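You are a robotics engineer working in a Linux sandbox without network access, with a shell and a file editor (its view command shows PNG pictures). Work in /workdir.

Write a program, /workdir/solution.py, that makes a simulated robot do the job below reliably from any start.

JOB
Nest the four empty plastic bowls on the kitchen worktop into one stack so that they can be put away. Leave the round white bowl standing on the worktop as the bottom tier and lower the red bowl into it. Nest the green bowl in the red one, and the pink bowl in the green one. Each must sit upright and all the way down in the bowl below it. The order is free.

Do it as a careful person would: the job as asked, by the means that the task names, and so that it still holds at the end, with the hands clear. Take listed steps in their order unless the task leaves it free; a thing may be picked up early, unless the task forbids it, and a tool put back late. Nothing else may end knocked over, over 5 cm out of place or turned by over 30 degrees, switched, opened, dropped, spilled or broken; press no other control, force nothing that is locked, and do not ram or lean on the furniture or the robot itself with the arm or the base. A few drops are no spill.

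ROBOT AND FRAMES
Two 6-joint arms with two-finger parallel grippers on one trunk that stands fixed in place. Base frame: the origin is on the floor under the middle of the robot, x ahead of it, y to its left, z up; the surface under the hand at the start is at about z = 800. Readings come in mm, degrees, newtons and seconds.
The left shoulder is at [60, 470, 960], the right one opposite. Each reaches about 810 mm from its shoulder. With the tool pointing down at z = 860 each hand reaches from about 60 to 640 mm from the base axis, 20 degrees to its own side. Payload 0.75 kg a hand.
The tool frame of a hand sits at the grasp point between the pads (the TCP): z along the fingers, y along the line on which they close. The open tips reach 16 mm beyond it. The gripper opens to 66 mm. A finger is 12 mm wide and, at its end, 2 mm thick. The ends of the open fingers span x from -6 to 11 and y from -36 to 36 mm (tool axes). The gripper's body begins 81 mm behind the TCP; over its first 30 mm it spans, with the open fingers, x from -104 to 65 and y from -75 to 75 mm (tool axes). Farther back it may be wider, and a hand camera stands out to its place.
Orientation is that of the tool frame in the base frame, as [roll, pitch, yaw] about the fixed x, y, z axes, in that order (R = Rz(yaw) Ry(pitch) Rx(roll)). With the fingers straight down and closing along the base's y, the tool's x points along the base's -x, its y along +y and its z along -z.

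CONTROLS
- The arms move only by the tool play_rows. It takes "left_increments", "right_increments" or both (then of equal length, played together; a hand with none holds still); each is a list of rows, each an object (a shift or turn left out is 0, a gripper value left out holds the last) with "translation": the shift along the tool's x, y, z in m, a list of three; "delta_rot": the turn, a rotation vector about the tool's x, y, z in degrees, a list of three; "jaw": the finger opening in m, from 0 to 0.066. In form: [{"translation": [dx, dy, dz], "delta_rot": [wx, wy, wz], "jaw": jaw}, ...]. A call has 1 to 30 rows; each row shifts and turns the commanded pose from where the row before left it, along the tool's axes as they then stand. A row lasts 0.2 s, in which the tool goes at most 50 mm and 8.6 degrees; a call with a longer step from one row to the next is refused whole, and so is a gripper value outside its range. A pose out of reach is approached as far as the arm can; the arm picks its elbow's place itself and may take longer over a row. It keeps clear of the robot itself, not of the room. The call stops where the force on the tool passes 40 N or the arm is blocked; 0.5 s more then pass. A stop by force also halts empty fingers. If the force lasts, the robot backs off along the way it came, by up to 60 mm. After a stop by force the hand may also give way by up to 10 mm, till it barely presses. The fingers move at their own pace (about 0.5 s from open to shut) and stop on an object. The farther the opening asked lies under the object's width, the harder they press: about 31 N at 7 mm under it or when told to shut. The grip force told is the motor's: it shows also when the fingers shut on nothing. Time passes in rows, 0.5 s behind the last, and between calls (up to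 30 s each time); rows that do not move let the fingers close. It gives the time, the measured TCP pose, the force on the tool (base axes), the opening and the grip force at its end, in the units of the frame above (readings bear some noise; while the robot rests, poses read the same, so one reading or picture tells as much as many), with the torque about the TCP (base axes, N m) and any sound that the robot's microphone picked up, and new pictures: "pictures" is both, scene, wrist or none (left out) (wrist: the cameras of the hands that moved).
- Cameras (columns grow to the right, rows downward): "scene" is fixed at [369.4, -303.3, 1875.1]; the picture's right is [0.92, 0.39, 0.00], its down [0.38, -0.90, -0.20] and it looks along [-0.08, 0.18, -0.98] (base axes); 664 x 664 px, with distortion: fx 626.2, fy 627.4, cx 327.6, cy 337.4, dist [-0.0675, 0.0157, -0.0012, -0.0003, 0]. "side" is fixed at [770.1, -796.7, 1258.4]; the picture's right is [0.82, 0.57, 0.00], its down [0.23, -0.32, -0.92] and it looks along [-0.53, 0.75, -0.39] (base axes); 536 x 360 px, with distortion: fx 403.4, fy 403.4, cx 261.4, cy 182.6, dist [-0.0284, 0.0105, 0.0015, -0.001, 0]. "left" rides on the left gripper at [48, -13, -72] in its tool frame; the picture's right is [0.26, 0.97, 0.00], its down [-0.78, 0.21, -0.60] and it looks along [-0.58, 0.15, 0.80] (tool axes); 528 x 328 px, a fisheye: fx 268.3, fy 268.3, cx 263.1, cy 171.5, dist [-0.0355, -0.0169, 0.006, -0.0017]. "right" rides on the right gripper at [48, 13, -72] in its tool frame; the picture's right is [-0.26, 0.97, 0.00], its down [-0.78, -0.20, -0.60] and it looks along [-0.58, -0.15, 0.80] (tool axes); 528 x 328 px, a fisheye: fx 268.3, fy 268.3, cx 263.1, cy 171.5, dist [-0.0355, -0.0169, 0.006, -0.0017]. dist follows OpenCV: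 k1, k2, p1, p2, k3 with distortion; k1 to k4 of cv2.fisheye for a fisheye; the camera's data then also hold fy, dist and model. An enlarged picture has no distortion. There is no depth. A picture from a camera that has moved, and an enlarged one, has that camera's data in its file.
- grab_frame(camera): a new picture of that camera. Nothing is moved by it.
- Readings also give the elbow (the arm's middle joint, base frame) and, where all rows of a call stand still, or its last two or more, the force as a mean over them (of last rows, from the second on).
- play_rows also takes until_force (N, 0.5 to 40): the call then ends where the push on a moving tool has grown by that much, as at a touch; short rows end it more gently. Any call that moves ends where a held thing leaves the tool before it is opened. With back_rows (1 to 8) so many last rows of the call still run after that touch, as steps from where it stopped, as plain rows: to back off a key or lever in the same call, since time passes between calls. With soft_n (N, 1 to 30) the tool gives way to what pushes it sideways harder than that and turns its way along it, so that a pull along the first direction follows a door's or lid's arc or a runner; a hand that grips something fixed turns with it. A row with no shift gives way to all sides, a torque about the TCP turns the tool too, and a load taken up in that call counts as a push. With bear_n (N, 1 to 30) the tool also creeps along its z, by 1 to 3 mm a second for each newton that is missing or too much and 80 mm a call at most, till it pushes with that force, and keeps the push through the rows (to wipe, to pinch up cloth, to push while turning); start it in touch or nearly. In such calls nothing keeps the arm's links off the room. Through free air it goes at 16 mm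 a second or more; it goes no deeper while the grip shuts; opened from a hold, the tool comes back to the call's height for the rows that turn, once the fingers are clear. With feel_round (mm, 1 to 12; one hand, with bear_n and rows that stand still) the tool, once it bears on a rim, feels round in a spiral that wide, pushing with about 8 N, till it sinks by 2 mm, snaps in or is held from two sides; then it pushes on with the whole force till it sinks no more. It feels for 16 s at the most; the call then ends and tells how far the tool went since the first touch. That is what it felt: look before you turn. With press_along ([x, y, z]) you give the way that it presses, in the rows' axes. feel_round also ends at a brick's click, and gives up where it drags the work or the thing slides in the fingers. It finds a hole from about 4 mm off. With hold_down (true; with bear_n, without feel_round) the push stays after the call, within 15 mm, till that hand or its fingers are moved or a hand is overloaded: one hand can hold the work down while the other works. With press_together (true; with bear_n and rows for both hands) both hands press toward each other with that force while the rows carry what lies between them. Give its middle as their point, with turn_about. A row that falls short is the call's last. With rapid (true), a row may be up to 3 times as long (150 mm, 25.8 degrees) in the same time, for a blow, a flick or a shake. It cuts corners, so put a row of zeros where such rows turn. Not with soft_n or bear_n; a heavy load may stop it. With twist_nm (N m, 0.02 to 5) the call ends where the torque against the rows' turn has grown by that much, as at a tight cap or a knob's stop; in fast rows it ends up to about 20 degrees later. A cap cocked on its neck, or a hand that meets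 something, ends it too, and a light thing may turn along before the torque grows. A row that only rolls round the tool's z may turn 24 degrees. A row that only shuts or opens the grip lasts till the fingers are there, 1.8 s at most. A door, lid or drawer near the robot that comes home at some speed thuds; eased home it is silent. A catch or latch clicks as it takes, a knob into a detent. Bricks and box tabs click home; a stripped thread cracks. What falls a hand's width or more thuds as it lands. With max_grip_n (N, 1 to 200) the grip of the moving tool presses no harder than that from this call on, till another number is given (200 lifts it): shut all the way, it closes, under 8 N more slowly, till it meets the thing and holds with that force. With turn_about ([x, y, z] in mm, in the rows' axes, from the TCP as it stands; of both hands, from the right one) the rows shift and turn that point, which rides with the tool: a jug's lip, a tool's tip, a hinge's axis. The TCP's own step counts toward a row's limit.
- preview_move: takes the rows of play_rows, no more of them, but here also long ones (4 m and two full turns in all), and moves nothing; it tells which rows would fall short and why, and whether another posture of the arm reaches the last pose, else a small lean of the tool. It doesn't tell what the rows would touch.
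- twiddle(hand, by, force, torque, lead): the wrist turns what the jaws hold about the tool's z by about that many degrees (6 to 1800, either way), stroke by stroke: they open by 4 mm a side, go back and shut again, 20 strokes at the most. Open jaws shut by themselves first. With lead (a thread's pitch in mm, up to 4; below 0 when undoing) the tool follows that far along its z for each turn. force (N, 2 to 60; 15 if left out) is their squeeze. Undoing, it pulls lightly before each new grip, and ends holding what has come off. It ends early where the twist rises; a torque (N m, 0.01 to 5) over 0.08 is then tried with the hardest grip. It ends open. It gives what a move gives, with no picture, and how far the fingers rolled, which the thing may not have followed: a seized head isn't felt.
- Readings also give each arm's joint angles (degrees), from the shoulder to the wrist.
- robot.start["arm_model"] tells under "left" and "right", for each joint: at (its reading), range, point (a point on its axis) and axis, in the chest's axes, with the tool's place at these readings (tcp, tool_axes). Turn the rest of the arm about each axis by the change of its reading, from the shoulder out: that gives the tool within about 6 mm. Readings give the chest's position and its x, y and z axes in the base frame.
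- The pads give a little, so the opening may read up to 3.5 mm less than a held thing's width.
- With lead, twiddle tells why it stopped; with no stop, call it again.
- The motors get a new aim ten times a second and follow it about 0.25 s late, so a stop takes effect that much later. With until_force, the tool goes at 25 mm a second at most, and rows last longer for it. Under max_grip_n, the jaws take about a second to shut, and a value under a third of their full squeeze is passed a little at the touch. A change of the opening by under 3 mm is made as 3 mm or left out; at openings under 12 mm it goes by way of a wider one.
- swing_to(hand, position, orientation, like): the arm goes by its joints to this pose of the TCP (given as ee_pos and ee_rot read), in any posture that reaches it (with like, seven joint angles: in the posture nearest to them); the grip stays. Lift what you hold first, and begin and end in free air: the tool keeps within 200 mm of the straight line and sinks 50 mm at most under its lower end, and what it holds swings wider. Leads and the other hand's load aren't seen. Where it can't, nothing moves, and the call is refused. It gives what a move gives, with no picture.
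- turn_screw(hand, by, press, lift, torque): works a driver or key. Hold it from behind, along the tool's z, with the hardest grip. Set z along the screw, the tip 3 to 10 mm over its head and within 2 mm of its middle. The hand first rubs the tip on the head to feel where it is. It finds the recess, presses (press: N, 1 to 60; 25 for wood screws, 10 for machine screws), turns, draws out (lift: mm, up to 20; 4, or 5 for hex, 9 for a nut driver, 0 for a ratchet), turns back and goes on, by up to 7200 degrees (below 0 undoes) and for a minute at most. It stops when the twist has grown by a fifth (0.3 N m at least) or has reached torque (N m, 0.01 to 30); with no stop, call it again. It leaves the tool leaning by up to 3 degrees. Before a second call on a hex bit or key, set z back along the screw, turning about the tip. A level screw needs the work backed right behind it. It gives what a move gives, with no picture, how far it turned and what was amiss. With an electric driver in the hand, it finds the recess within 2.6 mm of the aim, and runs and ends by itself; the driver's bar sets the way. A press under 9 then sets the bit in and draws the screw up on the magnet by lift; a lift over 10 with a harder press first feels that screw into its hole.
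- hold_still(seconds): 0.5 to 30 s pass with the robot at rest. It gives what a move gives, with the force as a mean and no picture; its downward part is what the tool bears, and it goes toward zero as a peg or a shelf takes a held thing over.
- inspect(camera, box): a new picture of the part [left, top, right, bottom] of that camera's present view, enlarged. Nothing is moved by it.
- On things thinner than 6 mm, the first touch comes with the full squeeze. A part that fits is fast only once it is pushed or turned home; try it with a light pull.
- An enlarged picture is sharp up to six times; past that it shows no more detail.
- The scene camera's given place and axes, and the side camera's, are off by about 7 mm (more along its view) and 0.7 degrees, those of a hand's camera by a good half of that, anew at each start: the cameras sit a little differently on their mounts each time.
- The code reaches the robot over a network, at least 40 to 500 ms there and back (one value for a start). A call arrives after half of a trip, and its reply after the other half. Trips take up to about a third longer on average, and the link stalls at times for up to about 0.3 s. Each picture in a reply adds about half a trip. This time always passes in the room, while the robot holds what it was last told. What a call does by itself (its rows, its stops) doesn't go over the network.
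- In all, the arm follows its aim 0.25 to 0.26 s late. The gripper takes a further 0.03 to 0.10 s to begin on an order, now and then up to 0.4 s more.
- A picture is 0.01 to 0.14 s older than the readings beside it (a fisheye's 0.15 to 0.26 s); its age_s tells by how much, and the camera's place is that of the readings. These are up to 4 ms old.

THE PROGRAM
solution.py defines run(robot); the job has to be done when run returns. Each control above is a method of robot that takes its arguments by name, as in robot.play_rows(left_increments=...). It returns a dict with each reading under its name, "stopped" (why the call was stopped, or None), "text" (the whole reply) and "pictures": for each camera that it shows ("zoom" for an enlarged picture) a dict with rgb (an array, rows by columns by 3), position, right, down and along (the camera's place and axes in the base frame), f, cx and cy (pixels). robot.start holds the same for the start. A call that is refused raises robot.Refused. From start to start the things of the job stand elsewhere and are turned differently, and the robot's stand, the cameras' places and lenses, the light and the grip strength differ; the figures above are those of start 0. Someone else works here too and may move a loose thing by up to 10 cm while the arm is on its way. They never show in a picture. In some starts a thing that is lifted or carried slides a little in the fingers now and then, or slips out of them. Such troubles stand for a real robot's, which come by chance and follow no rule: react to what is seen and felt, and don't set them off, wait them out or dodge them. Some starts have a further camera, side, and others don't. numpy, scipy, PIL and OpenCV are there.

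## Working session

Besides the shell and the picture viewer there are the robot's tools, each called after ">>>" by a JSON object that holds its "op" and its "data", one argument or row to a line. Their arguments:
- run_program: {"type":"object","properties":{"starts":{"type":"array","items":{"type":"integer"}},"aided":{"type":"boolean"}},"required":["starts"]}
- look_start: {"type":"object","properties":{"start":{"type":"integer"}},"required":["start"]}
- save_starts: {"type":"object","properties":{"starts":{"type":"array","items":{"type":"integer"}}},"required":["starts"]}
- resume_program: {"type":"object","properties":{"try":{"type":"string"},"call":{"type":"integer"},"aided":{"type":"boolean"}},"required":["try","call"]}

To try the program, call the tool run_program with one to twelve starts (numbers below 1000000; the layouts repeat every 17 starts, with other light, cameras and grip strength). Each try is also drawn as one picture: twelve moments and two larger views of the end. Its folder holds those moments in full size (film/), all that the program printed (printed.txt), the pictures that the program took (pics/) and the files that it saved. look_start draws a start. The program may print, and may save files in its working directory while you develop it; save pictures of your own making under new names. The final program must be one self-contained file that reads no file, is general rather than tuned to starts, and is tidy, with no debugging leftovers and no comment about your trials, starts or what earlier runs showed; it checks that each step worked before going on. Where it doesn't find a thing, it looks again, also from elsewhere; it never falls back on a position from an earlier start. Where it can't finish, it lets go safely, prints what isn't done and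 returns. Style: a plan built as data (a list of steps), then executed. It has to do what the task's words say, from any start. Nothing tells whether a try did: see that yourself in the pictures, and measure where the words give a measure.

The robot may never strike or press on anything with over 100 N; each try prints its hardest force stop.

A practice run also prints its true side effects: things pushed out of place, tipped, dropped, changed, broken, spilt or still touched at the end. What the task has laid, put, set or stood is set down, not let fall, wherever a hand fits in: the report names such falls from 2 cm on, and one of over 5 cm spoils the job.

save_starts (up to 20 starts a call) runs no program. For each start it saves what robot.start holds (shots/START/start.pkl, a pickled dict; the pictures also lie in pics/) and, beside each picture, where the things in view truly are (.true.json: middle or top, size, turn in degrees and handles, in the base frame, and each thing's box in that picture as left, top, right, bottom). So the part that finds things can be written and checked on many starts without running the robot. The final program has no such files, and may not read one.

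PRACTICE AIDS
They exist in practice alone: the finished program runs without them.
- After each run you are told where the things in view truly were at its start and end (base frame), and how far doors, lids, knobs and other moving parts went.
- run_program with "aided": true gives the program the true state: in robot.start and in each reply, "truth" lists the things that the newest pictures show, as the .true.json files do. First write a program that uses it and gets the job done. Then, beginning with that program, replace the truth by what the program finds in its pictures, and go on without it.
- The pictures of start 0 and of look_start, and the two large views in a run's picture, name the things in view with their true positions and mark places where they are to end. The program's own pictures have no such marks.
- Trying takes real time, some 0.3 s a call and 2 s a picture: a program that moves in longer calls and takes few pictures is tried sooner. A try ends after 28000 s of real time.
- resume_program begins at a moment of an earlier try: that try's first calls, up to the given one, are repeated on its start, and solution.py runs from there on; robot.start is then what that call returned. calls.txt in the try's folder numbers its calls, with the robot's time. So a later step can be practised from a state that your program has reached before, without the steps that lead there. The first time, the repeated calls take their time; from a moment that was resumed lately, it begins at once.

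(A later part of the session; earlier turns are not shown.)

```bash
cd /workdir; ls runs; grep '^\[\|^   [A-Z]' runs/006_start0/printed.txt | cut -c1-200
```

```text
002_start0
003_start0
006_start0
[  7  17.7] survey   {'white': array([394.6, -95.4, 870.8]), 'red': array([ 402.7, -330.4,  858.2]), 'green': array([373.3,  92.6, 855.8]), 'pink': array([390.6, 252.9, 861.2])} | r[ 414 -336  859]t0y
[  7  17.7] STEP     right red None
[  9  21.4] sight    r red   sh 0.74 at [ 414.  -339.2  864.4] n [-0.7 -4.8] err [-0.  -3.2  5.2] tilt 0
[ 11  24.0] sight    r red   sh 0.72 at [ 416.5 -350.1  861.1] n [0.1 0.4] err [  2.5 -14.1   1.8] tilt 0
[ 15  27.9] sight    r red   sh 0.81 at [ 417.7 -348.6  861. ] n [-0.4 -0.1] err [  3.7 -12.6   1.7] tilt 0
[ 15  27.9] before shut [-0.8 -0.9  0.9]
[ 18  31.0] held     r red   sh 0.31 at [ 400.3 -347.8  886.1] n [1.4 2.7] err [ 5.3 -7.8  0.8] tilt 3 depth 15.3 tool [ -4.1 -63.8  26.9] [ -2.2 -21.5] w 2.0
[ 22  37.2] held     r red   sh 0.30 at [ 404.7 -112.7  952.9] n [0.7 0.8] err [ 5.7 -4.7  2.6] tilt 1 depth 17.7 tool [ -3.8 -63.4  25.7] [ -2.2 -22.5] w 2.0
[ 22  37.2] base     r white sh 0.21 at [ 410.3 -105.7  873.8] n [-0.  0.] err [ 5.3 -5.7  2.5] tilt 0 rel [-5.6 -7.  79.1] true [-6. -8. 79.]
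[ 25  41.0] held     r red   sh 0.30 at [ 409.1 -104.7  901.6] n [-0.1 -0.1] err [ 8.1 -6.7  2.3] tilt 1 depth 17.3 tool [ -3.9 -63.4  26. ] [ -2.4 -22.4] w 2.0
[ 25  41.0] base     r white sh 0.21 at [ 412.6 -106.6  874.5] n [0. 0.] err [ 7.6 -6.6  3.3] tilt 0 rel [-3.5  1.9 27.1] true [-4.  2. 28.]
[ 28  44.0] held     r red   sh 0.28 at [ 413.4 -105.3  878. ] n [-1.1 -1. ] err [ 9.4 -7.3  1.8] tilt 1 depth 16.2 tool [ -3.8 -63.9  25.9] [ -2.3 -21.4] w 2.0
[ 28  44.0] base     r white sh 0.23 at [ 415.  -107.   874.5] n [ 0. -0.] err [11.  -6.   2.2] tilt 2 rel [-1.6  1.7  3.6] true [0. 3. 4.]
[ 28  44.0] release   | r[404 -98 876]t1y-109 w[ 404 -101  872]t2y-90 g[383  89 856]t0y-85 p[400 250 861]t0y-90
[ 29  45.6] opened    | r[402 -99 877]t6y-109 w[ 403 -103  874]t5y-90 g[383  89 856]t0y-85 p[400 250 861]t0y-90
[ 30  47.3] out      [ -9.5 -10.4  42.3] | r[ 391 -130  875]t12y-112 w[ 394 -126  872]t2y-94 g[383  89 856]t0y-85 p[400 250 861]t0y-90
[ 32  48.7] after    r red   sh 0.67 at [ 398.9 -139.6  871.4] n [4.3 0.3] err [  5.9 -11.6   7.2] tilt 1
[ 32  48.7] after    r white sh 0.64 at [ 397.3 -133.9  875.3] n [0.8 0.3] err [ 4.3 -5.9  4. ] tilt 0
[ 34  51.2] survey   {'white': array([ 382.7, -122.8,  871. ]), 'red': array([ 402.7, -330.4,  858.2]), 'green': array([373.3,  92.6, 855.8]), 'pink': array([390.6, 252.9, 861.2])} | r[ 393 -128  864]
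[ 34  51.2] STEP     right green None
[ 36  55.1] sight    r green sh 0.90 at [390.   82.7 858.3] n [ 0.1 -0.6] err [ 7.  -6.3  2.6] tilt 0
[ 39  58.4] sight    r green sh 0.79 at [389.4  83.9 858.8] n [0.5 0.2] err [ 6.4 -5.1  3.1] tilt 0
[ 42  61.5] sight    r green sh 0.75 at [389.   85.4 859.9] n [-0.3  0.2] err [ 6.  -3.6  4.1] tilt 0
[ 42  61.5] before shut [-2.5 -0.7  0.3]
[ 45  64.4] held     r green sh 0.27 at [387.7  68.6 874.8] n [4.8 0.7] err [ 5.7 -3.4  5.1] tilt 5 depth 19.4 tool [ 10.7 -59.   22.2] [  3.3 -22.4] w 2.0
[ 51  72.9] held     r green sh 0.27 at [ 399.7 -134.4  942.7] n [0.2 0. ] err [ 1.7 -5.4  2. ] tilt 0 depth 17.7 tool [ 11.3 -59.   23.6] [  3.4 -22.1] w 2.0
[ 51  72.9] base     r white sh 0.19 at [ 394.2 -132.6  872.9] n [0. 0.] err [ 1.2 -4.6  1.6] tilt 0 rel [ 5.5 -1.8 69.8] true [ 5.  -1.  69.5]
[ 56  78.4] held     r green sh 0.27 at [ 393.1 -134.1  899.7] n [0.3 0.5] err [ 2.1 -6.1  3. ] tilt 0 depth 18.0 tool [ 11.1 -59.   23.4] [  3.3 -22.2] w 2.0
[ 56  78.4] base     r white sh 0.17 at [ 396.2 -134.   873. ] n [0. 0.] err [ 3.2 -6.   1.8] tilt 0 rel [-3.2 -0.2 26.7] true [-2.   0.  25.5]
[ 59  81.6] held     r green sh 0.26 at [ 400.6 -133.1  873.7] n [-2. -3.] err [ 6.6 -8.1 -1.1] tilt 1 depth 10.3 tool [ 13.7 -59.8  28.2] [  3.9 -19.5] w 2.0
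[ 59  81.6] base     r white sh 0.22 at [ 397.1 -135.   873.6] n [-0.1 -0.1] err [ 4.1 -7.   2.4] tilt 0 rel [3.5 1.9 0. ] true [1.  3.  3.5]
[ 59  81.6] release   | r[ 393 -128  864]t0y-112 w[ 393 -128  871]t0y-93 g[ 394 -125  875]t1y-109 p[400 250 861]t0y-90
[ 60  83.3] opened    | r[ 390 -128  865]t2y-109 w[ 390 -128  872]t2y-91 g[ 393 -126  871]t2y-109 p[400 250 861]t0y-90
[ 61  84.9] out      [-9.6 -8.1 45.5] | r[ 377 -143  864]t1y-109 w[ 377 -142  871]t0y-90 g[ 377 -143  865]t1y-111 p[400 250 861]t0y-90
[ 63  86.4] after    r green sh 0.78 at [ 376.2 -148.4  865.9] n [-0.7 -0.1] err [-0.8 -5.4  1.2] tilt 1
[ 63  86.4] after    r white sh 0.70 at [ 376.6 -149.1  873.8] n [1.  0.2] err [-0.4 -7.1  2.5] tilt 0
[ 65  88.7] survey   {'white': array([ 367. , -137.4,  871.1]), 'red': array([ 402.7, -330.4,  858.2]), 'green': array([373.3,  92.6, 855.8]), 'pink': array([390.6, 252.8, 861.3])} | r[ 377 -143  864]
[ 65  88.7] STEP     left pink None
[ 67  91.4] sight    l pink  sh 0.78 at [394.5 254.7 854.2] n [2.4 1.1] err [-5.5  4.7 -7.1] tilt 0
[ 69  94.3] sight    l pink  sh 0.65 at [401.7 256.5 857.6] n [-0.1 -0. ] err [ 1.7  6.5 -3.7] tilt 0
[ 71  96.2] sight    l pink  sh 0.72 at [403.  256.8 857.4] n [-0.1 -0.2] err [ 3.   6.8 -3.9] tilt 0
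[ 71  96.2] before shut [ 0.6  3.3 -0.2]
[ 77 102.5] held     l pink  sh 0.26 at [391.1 267.6 887.9] n [ 1.4 -0. ] err [ 3.1  5.6 -3.4] tilt 1 depth 19.7 tool [ 5.3 62.  20.6] [ 0.8 20.9] w 2.0
[ 82 111.5] held     l pink  sh 0.25 at [ 374.4 -134.9  946.9] n [ 0.  -0.7] err [ 2.4  8.1 -1.4] tilt 1 depth 20.6 tool [ 5.  61.7 20.3] [ 0.6 21.4] w 2.0
[ 82 111.5] base     l white sh 0.16 at [ 379.2 -134.4  867.3] n [ 0. -0.] err [ 2.2  7.6 -4. ] tilt 0 rel [-4.7 -0.5 79.6] true [-5. -1. 77.]
[ 84 113.7] held     l pink  sh 0.25 at [ 377.7 -134.8  907.4] n [ 0.  -0.2] err [3.7 7.2 0.2] tilt 1 depth 19.7 tool [ 5.3 61.9 20.9] [ 0.7 21.1] w 2.0
[ 84 113.7] base     l white sh 0.14 at [ 380.3 -134.6  867.5] n [ 0. -0.] err [ 3.3  7.4 -3.7] tilt 0 rel [-2.6 -0.2 39.9] true [-3.  0. 36.]
[ 86 115.7] held     l pink  sh 0.25 at [ 380.  -135.   883.8] n [-0.3  0.4] err [ 4.   8.  -1.5] tilt 1 depth 19.3 tool [ 5.5 61.9 21.1] [ 0.6 21. ] w 2.0
[ 86 115.7] base     l white sh 0.15 at [ 381.4 -135.2  867.8] n [ 0. -0.] err [ 4.4  6.8 -3.5] tilt 0 rel [-1.4  0.1 16. ] true [-1. -1. 14.]
[ 86 115.7] release   | r[ 377 -143  864]t1y-109 w[ 377 -142  871]t0y-90 g[ 377 -143  865]t1y-112 p[ 376 -143  885]t1y-117
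[ 87 117.0] opened    | r[ 376 -143  864]t1y-110 w[ 376 -142  871]t0y-91 g[ 375 -142  866]t2y-112 p[ 376 -142  883]t1y-116
[ 88 118.7] out      [-6.  11.5 29.4] | r[ 362 -122  864]t1y-114 w[ 362 -122  871]t0y-95 g[ 362 -123  866]t1y-116 p[ 361 -119  883]t8y-117
[ 90 120.3] after    l pink  sh 0.71 at [ 364.2 -113.1  876.4] n [1.  2.4] err [ 2.2  8.9 -2.9] tilt 1
[ 90 120.3] after    l white sh 0.65 at [ 360.7 -117.4  858.7] n [0.8 4.2] err [ -1.3   4.6 -12.5] tilt 0
```

```bash
cd /workdir && ls -la . src dev runs && cat src/a_head.py src/b_vision.py
```

```text
.:
total 68
drwxr-xr-x  9 agent agent  4096 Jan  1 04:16 .
drwxr-xr-x 22 root  root   4096 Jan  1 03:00 ..
drwxr-xr-x  2 agent agent  4096 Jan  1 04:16 __pycache__
drwxr-xr-x  2 agent agent  4096 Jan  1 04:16 dev
drwxr-xr-x  2 agent agent  4096 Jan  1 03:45 pics
drwxr-xr-x  5 agent agent  4096 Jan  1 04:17 runs
drwxr-xr-x 59 agent agent  4096 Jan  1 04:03 shots
-rw-r--r--  1 agent agent 31606 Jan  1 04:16 solution.py
drwxr-xr-x  2 agent agent  4096 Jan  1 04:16 src
drwxr-xr-x  3 agent agent  4096 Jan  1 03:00 start0

dev:
total 60
drwxr-xr-x 2 agent agent 4096 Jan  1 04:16 .
drwxr-xr-x 9 agent agent 4096 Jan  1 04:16 ..
-rw-r--r-- 1 agent agent 2176 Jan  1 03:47 base0.py
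-rwxr-xr-x 1 agent agent  147 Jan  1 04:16 build.sh
-rw-r--r-- 1 agent agent 1283 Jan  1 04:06 col.py
-rw-r--r-- 1 agent agent 1412 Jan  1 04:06 fing0.py
-rw-r--r-- 1 agent agent 3975 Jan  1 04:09 fing1.py
-rw-r--r-- 1 agent agent  691 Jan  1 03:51 mont.py
-rw-r--r-- 1 agent agent 1067 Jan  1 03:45 prof.py
-rw-r--r-- 1 agent agent 1527 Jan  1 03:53 prof2.py
-rw-r--r-- 1 agent agent  939 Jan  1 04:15 t_mount.py
-rw-r--r-- 1 agent agent  892 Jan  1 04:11 t_scene.py
-rw-r--r-- 1 agent agent 1701 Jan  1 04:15 t_wrist.py
-rw-r--r-- 1 agent agent 2987 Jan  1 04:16 tail.py
-rw-r--r-- 1 agent agent 1554 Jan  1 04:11 vis.py

runs:
total 20
drwxr-xr-x 5 agent agent 4096 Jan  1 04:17 .
drwxr-xr-x 9 agent agent 4096 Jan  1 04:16 ..
drwxr-xr-x 4 agent agent 4096 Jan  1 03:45 002_start0
drwxr-xr-x 4 agent agent 4096 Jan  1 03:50 003_start0
drwxr-xr-x 4 agent agent 4096 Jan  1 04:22 006_start0

src:
total 40
drwxr-xr-x 2 agent agent  4096 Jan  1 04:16 .
drwxr-xr-x 9 agent agent  4096 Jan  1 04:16 ..
-rw-r--r-- 1 agent agent  1969 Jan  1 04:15 a_head.py
-rw-r--r-- 1 agent agent 11434 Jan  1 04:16 b_vision.py
-rw-r--r-- 1 agent agent  7624 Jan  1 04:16 c_hand.py
-rw-r--r-- 1 agent agent  7592 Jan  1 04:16 d_job.py
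"""Nest the red, green and pink bowls in the white one.

Each bowl is pinched by its wall, carried level, lowered into the stack and let go just above its
seat. The overhead camera tells roughly where the bowls are. The last centimetres are steered by the
hand's own camera, which measures the bowls relative to the fingers, so that the errors of the arm's
readings cancel. Units are mm and degrees; a bowl's place is the middle of its rim.
"""
from collections import namedtuple

import cv2
import numpy as np
from scipy.spatial.transform import Rotation

Bowl = namedtuple("Bowl", "name radius height seat")  # seat: its rim over the worktop when nested
WHITE = Bowl("white", 85.0, 71.0, 71.0)
RED = Bowl("red", 75.0, 59.0, 64.5)
GREEN = Bowl("green", 70.0, 56.0, 65.5)
PINK = Bowl("pink", 72.0, 61.0, 78.0)
BOWLS = (WHITE, RED, GREEN, PINK)  # from the bottom tier up
PROFILE = ((1.0, 0.0), (0.79, 0.56), (0.42, 1.0))  # (share of the radius, share of the height below the rim)

WALL_SLOPE = 21.5  # of the wall under the rim, from the vertical
PINCH_RADIUS = 0.925  # share of the rim's radius at which the pads meet

WORKTOP = 800.0
UP = np.array([0.0, 0.0, 1.0])
HANDS = ("left", "right")

Pose = namedtuple("Pose", "at axes")
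Rim = namedtuple("Rim", "at normal")
Fit = namedtuple("Fit", "at normal share spread")  # share: of the whole outline that was confirmed


def unit(v):
    return v / np.linalg.norm(v, axis=-1, keepdims=True)


def flat(v):
    return np.array([v[0], v[1], 0.0])


def turn(rotvec):
    return Rotation.from_rotvec(rotvec, degrees=True).as_matrix()


def angle(a, b):
    return np.degrees(np.arctan2(np.linalg.norm(np.cross(a, b)), a @ b))


def ramp(x, zero, one):
    return np.clip((x - zero) / (one - zero), 0.0, 1.0)


def across(normal):
    """Two unit vectors at right angles to the normal and to each other."""
    first = unit(np.cross(normal, np.eye(3)[np.abs(normal).argmin()]))
    return first, np.cross(normal, first)


# ---------------------------------------------------------------- seeing

def sample(image, pixels):
    pixels = np.asarray(pixels, np.float32)
    return cv2.remap(image, pixels[..., 0], pixels[..., 1], cv2.INTER_LINEAR)


class View:
    """A picture with its camera's pose, and the pixels that can be trusted to show the room."""

    def __init__(self, picture, pose=None):
        self.picture = picture
        self.pose = pose or Pose(np.array(picture["position"], float),
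                                 np.column_stack([picture["right"], picture["down"], picture["along"]]))
        self.rgb = picture["rgb"].astype(np.float32) / 255
        self.clear = np.zeros(self.rgb.shape[:2], np.float32)
        self.clear[1:-1, 1:-1] = 1
        self.hsv = cv2.cvtColor(cv2.GaussianBlur(self.rgb, (0, 0), 0.7), cv2.COLOR_RGB2HSV)

    def project(self, points):
        picture = self.picture
        x, y, z = np.moveaxis((points - self.pose.at) @ self.pose.axes, -1, 0)
        k = picture.get("dist")
        if picture.get("model") == "fisheye":
            r = np.hypot(x, y) + 1e-9
            t = np.minimum(np.arctan2(r, z), 1.5)
            scale = t * (1 + k[0] * t ** 2 + k[1] * t ** 4 + k[2] * t ** 6 + k[3] * t ** 8) / r
            u, v = x * scale, y * scale
        else:
            u, v = x / np.maximum(z, 1.0), y / np.maximum(z, 1.0)
            if k is not None:
                r2 = np.minimum(u * u + v * v, 2.0)
                radial = 1 + k[0] * r2 + k[1] * r2 ** 2 + k[4] * r2 ** 3
                u, v = (u * radial + 2 * k[2] * u * v + k[3] * (r2 + 2 * u * u),
                        v * radial + 2 * k[3] * u * v + k[2] * (r2 + 2 * v * v))
        return np.stack([picture["cx"] + picture["f"] * u,
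                         picture["cy"] + picture.get("fy", picture["f"]) * v], -1)

    def hide(self, points, margin):
        """Leave out the pixels behind the convex body through these points."""
        hull = cv2.convexHull(np.round(self.project(points)).astype(np.int32))
        cv2.fillPoly(self.clear, [hull], 0)
        cv2.polylines(self.clear, [hull], True, 0, 2 * margin)

    def likeness(self, bowl):
        """How well each pixel matches the bowl's colour, from 0 to 1."""
        hue, saturation, value = np.moveaxis(self.hsv, -1, 0)
        hue = (hue + 180) % 360 - 180
        if bowl is WHITE:
            match = ramp(value * (1 - saturation), 0.12, 0.6) * ramp(saturation, 0.6, 0.4)
        else:
            hues, saturations = {"red": ((-7, -2, 8, 13), (0.4, 0.7)),
                                 "green": ((52, 66, 105, 125), (0.35, 0.6)),
                                 "pink": ((-55, -40, -6, -1), (0.15, 0.4))}[bowl.name]
            strength = np.maximum(ramp(saturation, *saturations) * ramp(value, 0.08, 0.25),
                                  ramp(saturation * value, 0.17, 0.35))
            match = ramp(hue, hues[0], hues[1]) * ramp(hue, hues[3], hues[2]) * strength
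        return match.astype(np.float32)


def circle(rim, radius, count):
    a = np.linspace(0, 2 * np.pi, count, endpoint=False)[:, None]
    first, second = across(rim.normal)
    return rim.at + radius * (np.cos(a) * first + np.sin(a) * second)


def outline(view, bowl, rim, count=120):
    """Points on the bowl's silhouette, their outward directions in the picture, and which lie on the rim."""
    rings = np.vstack([circle(Rim(rim.at - rim.normal * down * bowl.height, rim.normal), share * bowl.radius - 0.4, 96)
                       for share, down in PROFILE])
    toward = unit(rim.at - view.pose.at)
    rays = rings - view.pose.at
    depth = np.maximum(rays @ toward, 1.0)
    plane = rays @ np.column_stack(across(toward)) / depth[:, None]
    hull = cv2.convexHull((1000 * plane).astype(np.float32), returnPoints=False).ravel()
    hull = np.append(hull, hull[0])
    way = np.append(0, np.cumsum(np.linalg.norm(np.diff(unit(rays[hull]), axis=0), axis=1)))
    stops = np.linspace(0, way[-1], count, endpoint=False)
    points = np.column_stack([np.interp(stops, way, rings[hull, i]) for i in range(3)])
    pixels = view.project(points)
    outward = unit((np.roll(pixels, 1, 0) - np.roll(pixels, -1, 0))[:, ::-1] * [1, -1] + 1e-9)
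    outward *= np.sign(((pixels - view.project(rim.at)) * outward).sum())
    return points, outward, (rim.at - points) @ rim.normal < 1.0


def find_edges(view, likeness, pixels, outward, reach):
    """For each pixel, how far outward the bowl's colour ends, and whether such an edge is there."""
    steps = np.arange(-reach - 4, reach + 4.1, 0.5)
    lines = pixels[:, None] + steps[:, None] * outward[:, None]
    match, colour = sample(likeness, lines), sample(view.rgb, lines)
    kernel = np.array([[1.0] * 7 + [0] * 3 + [-1.0] * 7], np.float32) / 7
    drop = cv2.filter2D(match, -1, kernel)[:, 8:-8]
    drop *= cv2.erode(sample(view.clear, lines), np.ones((1, 13)))[:, 8:-8] > 0.99
    best = (drop * (1 - 0.3 * np.abs(steps[8:-8]) / reach)).argmax(1)
    rows = np.arange(len(pixels))
    window = colour[rows[:, None], best[:, None] + np.arange(17)]
    change = window[:, :4].mean(1) - window[:, -4:].mean(1)
    slope = np.maximum(-np.diff(np.einsum("nkc,nc->nk", window, change), axis=1), 0)[:, 2:-2]
    slope = np.maximum(slope - 0.4 * slope.max(1, keepdims=True), 0) + 1e-9
    shift = slope @ (np.arange(12) - 5.5) * 0.5 / slope.sum(1)
    return steps[best + 8] + shift, drop[rows, best] > 0.22


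def stepped(rim, axes, step):
    return Rim(rim.at + step[:3], turn(step[3] * axes[0] + step[4] * axes[1]) @ rim.normal)


def pinch_point(pads, rim):
    """Where the pads' centre line crosses the plane of the rim."""
    along = pads.axes[:, 2]
    return pads.at + along * ((rim.at - pads.at) @ rim.normal) / (along @ rim.normal)


def fit_bowl(view, bowl, guess, lean, rise=50.0, reach=14, pinch=None):
    """Fit the bowl's silhouette to the picture.

    The guess's normal is believed to within lean degrees and its height to within rise mm. pinch is
    the pose of pads that hold the wall. Returns None if too little of the outline is found.
    """
    likeness = view.likeness(bowl)
    at, normal = guess.at, guess.normal
    for width in (reach, reach, reach / 2, reach / 2, 5, 4, 3, 3):
        points, outward, on_rim = outline(view, bowl, Rim(at, normal))
        pixels = view.project(points)
        offsets, found = find_edges(view, likeness, pixels, outward, max(round(width), 3))
        if found.sum() < 12:
            return None
        axes = across(normal)
        motions = list(np.eye(3)) + [np.radians(np.cross(axis, points - at)) for axis in axes]
        slopes = np.column_stack([((view.project(points + m) - pixels) * outward).sum(1) for m in motions])
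        beliefs = [np.r_[0, 0, 0, [np.cross(axis, normal) @ e for axis in axes]] / lean for e in across(guess.normal)]
        misses = [-np.degrees(normal @ e) / lean for e in across(guess.normal)]
        looseness = np.array([50.0, 50.0, rise])
        beliefs = np.vstack([beliefs, np.eye(3, 5) / looseness[:, None]])
        misses = np.r_[misses, (guess.at - at) / looseness]
        if pinch:
            found &= on_rim
            radii = [np.linalg.norm(pinch_point(pinch, moved) - moved.at)
                     for moved in (stepped(Rim(at, normal), axes, step) for step in np.eye(6, 5, -1))]
            beliefs = np.vstack([beliefs, np.subtract(radii[1:], radii[0])])
            misses = np.append(misses, PINCH_RADIUS * bowl.radius - radii[0])
        step = np.zeros(5)
        for scale in np.geomspace(width, max(width / 6, 0.8), 6):
            weights = found * np.where(on_rim, 0.5, 0.1) / (1 + ((offsets - slopes @ step) / scale) ** 2) ** 2
            information = slopes.T @ (weights[:, None] * slopes) + beliefs.T @ beliefs
            step = np.linalg.solve(information, slopes.T @ (weights * offsets) + beliefs.T @ misses)
        at, normal = stepped(Rim(at, normal), axes, step)
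    confirmed = found & (np.abs(offsets - slopes @ step) < np.where(on_rim, 1.5, 3.0))
    return Fit(at, normal, confirmed.mean(), np.sqrt(np.diag(np.linalg.inv(information))))


def search(view, bowl, rim, span, count=3):
    """The places within span of the rim's, at its height, where a disc of the bowl's colour and size shows."""
    cell = 3.0
    reach = np.arange(-span - 1.3 * bowl.radius, span + 1.3 * bowl.radius, cell)
    first, second = across(rim.normal)
    grid = rim.at + reach[:, None, None] * first + reach[None, :, None] * second
    pixels = view.project(grid)
    clear = sample(view.clear, pixels)
    match = sample(view.likeness(bowl), pixels) * clear
    half = int(1.3 * bowl.radius / cell)
    distance = np.hypot(*np.mgrid[-half:half + 1, -half:half + 1]) * cell / bowl.radius

    def mean_in(inner, outer):
        ring = ((distance > inner) & (distance < outer)).astype(np.float32)
        ring /= ring.sum()
        seen = cv2.filter2D(clear, -1, ring, borderType=cv2.BORDER_CONSTANT)
        return cv2.filter2D(match, -1, ring, borderType=cv2.BORDER_CONSTANT) / (seen + 0.05), seen

    (inside, seen), (outside, _) = mean_in(0.84, 0.98), mean_in(1.04, 1.2)
    score = (inside - outside) * ramp(seen, 0.1, 0.3) * (np.linalg.norm(grid - rim.at, axis=-1) <= span)
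    places = []
    while len(places) < count and score.max() > 0.12:
        at = grid[np.unravel_index(score.argmax(), score.shape)]
        places.append(Rim(at, rim.normal))
        score[np.linalg.norm(grid - at, axis=-1) < 0.6 * bowl.radius] = 0
    return places


def finger_body(opening):
    """Convex pieces that enclose the two fingers, in the tool frame."""
    sections = ((17, -2, 9, 4), (-32, -19, 19, 23), (-36, -22, 25, 28), (-70, -26, 25, 28))  # z, x from, x to, thickness
    corners = [np.array([(x, y, z) for x in (low, high) for y in (0, thick)]) for z, low, high, thick in sections]
    share = np.linspace(0, 1, 6)[:, None, None]
    return [((a + share * (b - a)).reshape(-1, 3) + [0, opening / 2, 0]) * [1, side, 1]
            for a, b in zip(corners, corners[1:]) for side in (1, -1)]


def mount_error(view, opening):
    """How far a hand camera sits from its stated place, from the outline of the open fingers.

    The view is posed in the tool frame.
    """
    edges = (((-1.0, 0.1, 16), (-13.9, 3.6, -20), (-1, -1, 0), 20),  # from, to, outward, samples
             ((8.2, 3.8, 16), (16.0, 17.4, -20), (1, 1, 0), 20),
             ((-0.2, 0.1, 16), (7.4, 0.1, 16), (0, -1, 0.3), 8))
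    shade = np.sqrt(255 * view.hsv[..., 2] + 4)
    error = np.zeros(3)
    for span, cell, gap in ((15, 1.0, 2.0), (1.0, 0.25, 1.2)):
        line = np.arange(-span, span + cell / 2, cell)
        trials = error + np.stack(np.meshgrid(line, line, line), -1).reshape(-1, 3)
        score = 0
        for side in ([1, 1, 1], [1, -1, 1]):
            for start, end, away, count in edges:
                points = (np.linspace(start, end, count + 2)[1:-1] + [0, opening / 2, 0]) * side
                pixels = view.project(points)
                normal = unit(np.gradient(pixels, axis=0)[:, ::-1] * [1, -1])
                normal *= np.sign(((view.project(points + np.multiply(away, side)) - pixels) * normal).sum())
                pixels = view.project(points - trials[:, None])
                step = sample(shade, pixels + gap * normal) - sample(shade, pixels - gap * normal)
                score = score + np.clip(step, 0, 4).sum(1)
        error = trials[np.argmax(score)]
    return error
```

```bash
cd /workdir && cat src/c_hand.py src/d_job.py dev/tail.py dev/build.sh dev/vis.py dev/mont.py
```

```text
# ---------------------------------------------------------------- moving

OPEN = 66.0
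WRIST_SPARE = 12.0  # the wrist stays this far inside the arm's full stretch
PADS_X = 3.0  # the pads' centre line in the tool frame
TIP = 16.0


class Setback(Exception):
    """A step did not go as planned; the job is looked at afresh."""


class Hand:
    """One arm with its gripper and camera. Its poses are the readings, corrected by what the camera has seen."""

    def __init__(self, robot, side):
        self.robot, self.side = robot, side
        self.reading = start = robot.start
        joints = np.array(start["arm_model"][side]["point"])
        self.shoulder = start["chest position"] + joints[1] @ np.array(start["chest axes"])
        self.stretch = np.linalg.norm(joints[3] - joints[1]) + np.linalg.norm(joints[5] - joints[3])
        self.length = np.linalg.norm(start["arm_model"][side]["tcp"] - joints[5])
        self.inward = 1.0 if side == "left" else -1.0  # the side of the tool's y that the camera sees best
        self.skew = np.eye(3)  # the true tool axes in the read ones
        self.bias = np.zeros(3)  # a place as this hand reads it, less the same as the overhead camera does
        self.levelled = False
        tool, camera = self.pose, View(start["pictures"][side]).pose
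        self.stated_mount = self.mount = Pose((camera.at - tool.at) @ tool.axes, tool.axes.T @ camera.axes)
        self.backdrop = start["pictures"][side]["rgb"] if self.opening > OPEN - 1 else 0

    @property
    def pose(self):
        axes = Rotation.from_euler("xyz", self.reading[self.side + "_ee_rot"], degrees=True).as_matrix()
        return Pose(np.array(self.reading[self.side + "_ee_pos"], float), axes @ self.skew)

    @property
    def opening(self):
        return self.reading[self.side + "_width"]

    def heading(self, point):
        """The turn about the vertical that points the base's x from the shoulder toward the point."""
        x, y, _ = point - self.shoulder
        return turn(UP * np.degrees(np.arctan2(y, x)))

    def distance(self, point):
        return np.linalg.norm(flat(point - self.shoulder))

    def within_reach(self, pose, pivot):
        """The pose, leant outward about the pivot as far as the arm needs to get there."""
        axis = -self.heading(pivot)[:, 1]
        for lean in range(25):
            leant = turn(axis * lean)
            trial = Pose(pivot + leant @ (pose.at - pivot), leant @ pose.axes)
            wrist = trial.at - self.length * (trial.axes @ self.skew.T)[:, 2]
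            if np.linalg.norm(wrist - self.shoulder) < self.stretch - WRIST_SPARE:
                break
        return trial

    def pinch_pose(self, bowl, at, depth):
        """The pose that has the fingertips this deep on the bowl's wall, at the side nearest the shoulder."""
        outward = self.heading(at)[:, 0]
        slope = np.radians(WALL_SLOPE)
        z = outward * np.sin(slope) - UP * np.cos(slope)
        y = (outward * np.cos(slope) + UP * np.sin(slope)) * self.inward
        x = np.cross(y, z)
        return Pose(at - outward * PINCH_RADIUS * bowl.radius + z * (depth - TIP) - x * PADS_X,
                    np.column_stack([x, y, z]))

    def play(self, rows, **options):
        for first in range(0, len(rows), 30):
            self.reading = self.robot.play_rows(**{self.side + "_increments": rows[first:first + 30]}, **options)
            if self.reading["stopped"]:
                raise Setback(f"the {self.side} hand was stopped: {self.reading['stopped']}")

    def rows_through(self, poses):
        """The rows that lead the tool from where it is through these poses."""
        rows, last = [], self.pose
        for pose in poses:
            before, after = last.axes @ self.skew.T, pose.axes @ self.skew.T
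            rows.append({"translation": ((pose.at - last.at) @ before / 1000).tolist(),
                         "delta_rot": Rotation.from_matrix(before.T @ after).as_rotvec(degrees=True).tolist()})
            last = pose
        return rows

    def path(self, start, goal, pace, arc=False):
        """Poses from start to goal, at most pace mm apart and slower at both ends; an arc goes round the shoulder."""
        lean = self.heading(start.at).T @ start.axes
        swing = Rotation.from_matrix(lean.T @ self.heading(goal.at).T @ goal.axes).as_rotvec(degrees=True)
        count = int(1.25 * max(np.linalg.norm(goal.at - start.at) / pace, np.linalg.norm(swing) / 5)) + 1
        while True:
            even = np.linspace(0, 1, count + 1)
            poses = []
            for share in even - 0.5 * np.sin(2 * np.pi * even) / (2 * np.pi):
                at = start.at + share * (goal.at - start.at)
                if arc:
                    wanted = self.distance(start.at) + share * (self.distance(goal.at) - self.distance(start.at))
                    at = at + self.heading(at)[:, 0] * (wanted - self.distance(at))
                poses.append(Pose(at, self.heading(at) @ lean @ turn(swing * share)))
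            if all(np.linalg.norm(b.at - a.at) < 48 and Rotation.from_matrix(a.axes.T @ b.axes).magnitude() < 0.14
                   for a, b in zip(poses, poses[1:])):
                return poses[1:]
            count += 1 + count // 8

    def move(self, *goals, pace=30.0, arc=False, jaw=None, within=None):
        """Go through the poses; with within, make up for the joints' give until the last is that near."""
        poses = [self.pose]
        for goal in goals:
            poses += self.path(poses[-1], goal, pace, arc)
        rows = self.rows_through(poses[1:]) + [{}]
        if jaw is not None:
            rows[0]["jaw"] = jaw / 1000
        self.play(rows)
        for _ in range(3 if within else 0):
            if np.linalg.norm(goals[-1].at - self.pose.at) < within:
                break
            self.play(self.rows_through(self.path(self.pose, goals[-1], 8.0)) + [{}])

    def set_jaw(self, opening):
        self.play([{"jaw": opening / 1000}])

    def park(self):
        """Draw the hand back over the robot's own deck, out of the overhead camera's way."""
        at = self.shoulder + turn(UP * -55 * self.inward) @ [330.0, 0.0, 70.0]
        self.move(self.pinch_pose(RED, at, TIP), arc=True, jaw=OPEN)

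    def look(self):
        """A view from the hand's camera, with the fingers left out."""
        picture = self.robot.grab_frame(camera=self.side)["pictures"][self.side]
        if not self.levelled and self.opening > OPEN - 1:
            # The brightest of several pictures shows the dark fingers against a light ground.
            self.backdrop = np.maximum(self.backdrop, picture["rgb"])
            error = mount_error(View(dict(picture, rgb=self.backdrop), self.stated_mount), self.opening)
            self.mount = Pose(self.stated_mount.at + error, self.stated_mount.axes)
        self.picture = picture
        return self.view()

    def view(self):
        tool = self.pose
        view = View(self.picture, Pose(tool.at + tool.axes @ self.mount.at, tool.axes @ self.mount.axes))
        for piece in finger_body(self.opening):
            view.hide(tool.at + piece @ tool.axes.T, 3)
        return view

    def level_by(self, fit):
        """Take this upright bowl's normal for the true vertical. Returns the bowl's place as corrected by that."""
        tool = self.pose
        axis = np.cross(fit.normal, UP)
        correction = turn(axis / max(np.linalg.norm(axis), 1e-9) * angle(fit.normal, UP))
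        self.skew = self.skew @ tool.axes.T @ correction @ tool.axes
        self.levelled = True
        return tool.at + correction @ (fit.at - tool.at)


# ---------------------------------------------------------------- the job

GRIP_DEPTH = 18.0
RELEASE_GAP = 8.0
REACH = 715.0

Step = namedtuple("Step", "hand bowl spot")  # no spot: into the stack


def backed(pose, distance):
    return Pose(pose.at - distance * pose.axes[:, 2], pose.axes)


def raised(pose, height):
    return Pose(pose.at + height * UP, pose.axes)


def best_fit(view, bowl, expected, span, lean, rise=50.0, reach=14):
    fits = [fit_bowl(view, bowl, rim, lean, rise, reach) for rim in search(view, bowl, Rim(expected, UP), span)]
    return max(filter(None, fits), key=lambda fit: fit.share, default=None)


class Job:
    def __init__(self, robot):
        self.robot = robot
        self.hands = {side: Hand(robot, side) for side in HANDS}
        self.stack = [WHITE]
        self.places = {}
        self.front = None

    def overhead(self):
        return View(self.robot.grab_frame(camera="scene")["pictures"]["scene"])

    def survey(self):
        view = self.overhead()
        for bowl in BOWLS:
            if bowl is WHITE or bowl not in self.stack:
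                fit = best_fit(view, bowl, np.array([450, 0, WORKTOP + bowl.height]), 650, 1, 2, 6)
                if not fit or fit.share < 0.5:
                    raise Setback(f"the {bowl.name} bowl is not in sight")
                self.places[bowl] = fit.at
        if self.front is None:
            self.front = min(at[0] for at in self.places.values())
        trace('survey', {b.name: p for b, p in self.places.items()})

    def plan(self):
        steps = []
        stack = self.places[WHITE]
        for bowl in BOWLS[len(self.stack):]:
            at = self.places[bowl]
            hand = min(self.hands.values(), key=lambda h: max(h.distance(at), h.distance(stack)))
            if max(hand.distance(at), hand.distance(stack)) > REACH:
                first, hand = (min(self.hands.values(), key=lambda h: h.distance(p)) for p in (at, stack))
                others = [WHITE] + list(BOWLS[BOWLS.index(bowl) + 1:])
                spots = [np.array([self.front, y, at[2]]) for y in np.linspace(at[1], stack[1], 100)]
                spots = [s for s in spots if all(np.linalg.norm(flat(s - self.places[o])) > bowl.radius + o.radius + 18 for o in others)]
                steps.append(Step(first, bowl, min(spots, key=lambda s: max(first.distance(s), hand.distance(s)))))
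            steps.append(Step(hand, bowl, None))
        return steps

    def sight(self, hand, bowl, expected, span):
        fit = best_fit(hand.look(), bowl, expected, span, 3 if hand.levelled else 6)
        trace('sight', bowl, fit, hand=hand)
        if not fit or fit.share < 0.35:
            raise Setback(f"the {hand.side} hand does not see the {bowl.name} bowl")
        return hand.level_by(fit)

    def pick(self, hand, bowl):
        at = self.places[bowl] + hand.bias
        pose = hand.pinch_pose(bowl, at, GRIP_DEPTH)
        hand.move(hand.within_reach(backed(pose, 110), pose.at), arc=True, jaw=OPEN)
        at = self.sight(hand, bowl, at, 140)
        hand.bias = at - self.places[bowl]
        for gap, jaw in ((45, 40), (0, 40)):
            pose = hand.pinch_pose(bowl, at, GRIP_DEPTH)
            hand.move(hand.within_reach(backed(pose, gap), pose.at), pace=15, jaw=jaw, within=3)
            at = self.sight(hand, bowl, at, 40)
        pose = hand.pinch_pose(bowl, at, GRIP_DEPTH)
        trace('before shut', (pose.at - hand.pose.at) @ pose.axes)
        if np.linalg.norm(pose.at - hand.pose.at) > 3:
            hand.move(hand.within_reach(pose, pose.at), pace=8, within=2)
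        hand.set_jaw(0)
        tool = hand.pose
        grip = Rim((at - pose.at) @ pose.axes, UP @ pose.axes)
        hand.move(backed(tool, 40), pace=15)
        return self.in_hand(hand, bowl, grip, hand.look())

    def in_hand(self, hand, bowl, grip, view):
        tool = hand.pose
        pads = Pose(tool.at + PADS_X * tool.axes[:, 0], tool.axes)
        fits = []
        for twist in (0, -14, 14):
            axes = tool.axes @ turn([0, 0, twist])
            fits.append(fit_bowl(view, bowl, Rim(tool.at + axes @ grip.at, axes @ grip.normal), 10, reach=20, pinch=pads))
        fit = max(filter(None, fits), key=lambda f: f.share, default=None)
        trace('held', bowl, fit, hand=hand, depth=fit and TIP - (pinch_point(pads, fit) - pads.at) @ tool.axes[:, 2])
        if not fit or fit.share < 0.15:
            raise Setback(f"the {bowl.name} bowl is not in the hand")
        return Rim((fit.at - tool.at) @ tool.axes, fit.normal @ tool.axes)

    def carrying(self, hand, grip, at):
        """The tool pose that holds the bowl level at this place."""
        wall = unit(np.array([0, hand.inward, 0]) - grip.normal * grip.normal[1] * hand.inward)
        outward = hand.heading(at)[:, 0]
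        axes = (np.column_stack([outward, np.cross(UP, outward), UP])
                @ np.array([wall, np.cross(grip.normal, wall), grip.normal]))
        return hand.within_reach(Pose(at - axes @ grip.at, axes), at)

    def place(self, hand, bowl, grip, spot):
        clear = WORKTOP + hand.bias[2] + max(b.seat for b in self.stack + [WHITE]) + bowl.height + 18
        tool = hand.pose
        here = tool.at + tool.axes @ grip.at
        base = (self.places[WHITE] if spot is None else spot) + hand.bias
        if spot is None:
            hand.move(self.carrying(hand, grip, flat(here) + clear * UP), pace=20, within=8)
            hand.move(self.carrying(hand, grip, flat(base) + clear * UP), pace=25, within=5)
            for gap in (35, RELEASE_GAP, None):
                view = hand.look()
                grip = self.in_hand(hand, bowl, grip, view)
                tool = hand.pose
                held = Rim(tool.at + tool.axes @ grip.at, tool.axes @ grip.normal)
                view.hide(outline(view, bowl, held)[0], 3)
                fit = fit_bowl(view, WHITE, Rim(base, UP), 0.7, 4, reach=30 if gap == 35 else 14)
                trace('base', WHITE, fit, hand=hand, held=(bowl, held))
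                if not fit or fit.share < 0.1:
                    raise Setback("the stack is not under the hand")
                base = fit.at
                if gap is not None:
                    hand.move(self.carrying(hand, grip, base + UP * (bowl.seat - WHITE.height + gap)), pace=10, within=2.5)
        else:
            hand.move(self.carrying(hand, grip, base + UP * 25), pace=25, within=5)
            hand.move(self.carrying(hand, grip, base + UP * 3), pace=8, within=2)
        trace('release')
        hand.set_jaw(9)
        trace('opened')
        tool = hand.pose
        rows = hand.rows_through([raised(backed(tool, s * 0.3), s * 0.7) for s in (12, 24, 36, 48, 64)])
        rows[1]["jaw"], rows[2]["jaw"], rows[3]["jaw"] = 0.013, 0.020, 0.04
        hand.play(rows)
        trace('out', hand.pose.at - tool.at)
        hand.move(hand.within_reach(backed(tool, 110), tool.at), jaw=OPEN)
        view = hand.look()
        for b in (bowl, WHITE):
            trace('after', b, best_fit(view, b, base, 40, 5), hand=hand)

    def do(self, step):
        grip = self.pick(step.hand, step.bowl)
        self.place(step.hand, step.bowl, grip, step.spot)
        if step.spot is None:
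            self.stack.append(step.bowl)
        step.hand.park()

    def run(self):
        for hand in self.hands.values():
            hand.park()
            hand.look()
        self.survey()
        for step in self.plan():
            trace('STEP', step.hand.side, step.bowl.name, step.spot)
            self.do(step)
            self.survey()


def run(robot):
    Job(robot).run()


# ---- development only
import pickle, traceback
np.set_printoptions(precision=1, suppress=True, linewidth=220)
_BY = {150: 'red', 170: 'white', 140: 'green', 144: 'pink'}
_H = {b.name: b.height for b in BOWLS}
_S = {'truth': {}, 'log': [], 'n': 0, 'clock': 0}
class _Spy:
    def __init__(s, r): s.r = r; s.start = r.start; s.Refused = r.Refused; _see(r.start)
    def __getattr__(s, name):
        def call(**kw):
            r = getattr(s.r, name)(**kw); _S['n'] += 1; _see(r)
            if r.get('stopped'): print('   STOPPED', _S['n'], r['stopped'])
            for k in r:
                if 'sound' in k or 'heard' in k or 'short' in k: print('   NOTE', _S['n'], k, r[k])
            return r
        return call
def _see(r):
    _S['clock'] = r.get('clock', _S['clock'])
    for t in r.get('truth', []):
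        if 'bowl' in t['name'] and int(t.get('size', [0])[0]) in _BY:
            n = _BY[int(t['size'][0])]
            _S['truth'][n] = (np.array(t['centre']) + UP * (_H[n] / 2 - .25), t['tilt'], t['yaw'])
def trace(tag, *a, hand=None, **kw):
    T = dict(_S['truth']); out = f"[{_S['n']:3d} {_S['clock']:5.1f}] {tag:8s}"
    if hand is not None and len(a) > 1 and isinstance(a[0], Bowl):
        b, f = a[:2]
        out += f" {hand.side[0]} {b.name:5s}"
        if f is None: out += ' None'
        else:
            t = hand.pose
            out += f" sh {f.share:.2f} at {f.at} n {np.degrees(f.normal[:2])}"
            if b.name in T: out += f" err {f.at - T[b.name][0]} tilt {T[b.name][1]}"
            if 'depth' in kw: out += f" depth {kw['depth']:.1f} tool {(f.at - t.at) @ t.axes} {np.degrees(f.normal @ t.axes)[:2]} w {hand.opening}"
            if 'held' in kw:
                hb, hr = kw['held']; out += f" rel {hr.at - f.at}"
                if hb.name in T and b.name in T: out += f" true {T[hb.name][0] - T[b.name][0]}"
        ok, enc = cv2.imencode('.png', hand.picture['rgb'])
        _S['log'].append(dict(tag=tag, n=_S['n'], side=hand.side, bowl=b.name, fit=f and tuple(f), tool=tuple(hand.pose), mount=tuple(hand.mount), stated=tuple(hand.stated_mount),
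                              skew=hand.skew, opening=hand.opening, picture=dict(hand.picture, rgb=enc), truth=T, q=hand.reading[hand.side + '_joint angles'],
                              held=kw.get('held') and (kw['held'][0].name, tuple(kw['held'][1]))))
    else:
        out += ' ' + ' '.join(str(x) for x in a)
        if tag in ('release', 'opened', 'out', 'survey') and T:
            if tag != 'survey' and _S.get('robot'): _S['robot'].grab_frame(camera='scene') if _S.get('peek') else 0
            T = _S['truth']
            out += ' | ' + ' '.join(f"{k[0]}{v[0].round().astype(int)}t{v[1]}y{v[2]:.0f}" for k, v in T.items())
    print(out)
_run = run
def run(robot):
    _S['robot'] = spy = _Spy(robot)
    try:
        _run(spy)
    except Exception:
        traceback.print_exc(); print(traceback.format_exc())
    finally:
        pickle.dump(_S['log'], open('log.pkl', 'wb'))
#!/bin/bash
cd /workdir; cat src/a_head.py src/b_vision.py src/c_hand.py src/d_job.py dev/tail.py > solution.py; python3 -m py_compile solution.py
import pickle, json, sys, time
sys.path.insert(0,'/workdir/dev'); from mont import mont
exec(open('/workdir/src/a_head.py').read()+open('/workdir/src/b_vision.py').read())
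np.set_printoptions(precision=1,suppress=True,linewidth=200)
BY={150:RED,170:WHITE,140:GREEN,144:PINK}
def truths(things):
    out={}
    for t in things:
        if 'bowl' in t['name'] and 'size' in t and int(t['size'][0]) in BY:
            b=BY[int(t['size'][0])]; out[b.name]=(np.array(t['centre'])+UP*b.height/2-(UP*.5 if b.height%2 and t['centre'][2]<837 else 0),t['tilt'],t['yaw'])
    return out
def toolpose(r,h): return Pose(np.array(r[h+'_ee_pos'],float),Rotation.from_euler('xyz',r[h+'_ee_rot'],degrees=True).as_matrix())
def mount_of(r,h):
    t=toolpose(r,h); c=View(r['pictures'][h]).pose
    return Pose((c.at-t.at)@t.axes,t.axes.T@c.axes)
def wrist(r,h,m):
    t=toolpose(r,h); v=View(r['pictures'][h],Pose(t.at+t.axes@m.at,t.axes@m.axes))
    for p in finger_body(r[h+'_width']): v.hide(t.at+p@t.axes.T,3)
    return v
def draw(v,fits,label='',k=1):
    im=((v.rgb**.7)*255*(0.6+0.4*v.clear[...,None])).astype(np.uint8)[:,:,::-1].copy()
    if k!=1: im=cv2.resize(im,None,fx=k,fy=k)
    for b,f in fits:
        if f is None: continue
        P,o,on=outline(v,b,Rim(f.at,f.normal)); q=v.project(P); off,ok=find_edges(v,v.likeness(b),q,o,3)
        for p,a,g in zip(q,off,ok):
            cv2.circle(im,tuple(np.round((p+.5)*k-.5).astype(int)),1,(255,255,0) if g and abs(a)<1.5 else (255,0,255),-1)
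    cv2.putText(im,label,(5,20),0,.6,(0,255,255),2)
    return im
import sys,cv2,numpy as np
def mont(ims,cols,out='/workdir/pics/m.png',w=None):
    if w: ims=[cv2.resize(i,(w,int(w*i.shape[0]/i.shape[1])),interpolation=cv2.INTER_AREA) for i in ims]
    H=max(i.shape[0] for i in ims);W=max(i.shape[1] for i in ims)
    ims=[cv2.copyMakeBorder(i,0,H-i.shape[0],0,W-i.shape[1],0) for i in ims]
    while len(ims)%cols: ims.append(np.zeros_like(ims[0]))
    cv2.imwrite(out,np.vstack([np.hstack(ims[r:r+cols]) for r in range(0,len(ims),cols)]))
if __name__=='__main__':
    d=sys.argv[1]; ims=[]
    for n in sys.argv[3:]:
        im=cv2.imread(f'{d}/pics/{n}.png'); cv2.putText(im,n,(5,20),0,.6,(0,255,255),2); ims.append(im)
    mont(ims,int(sys.argv[2]))
```

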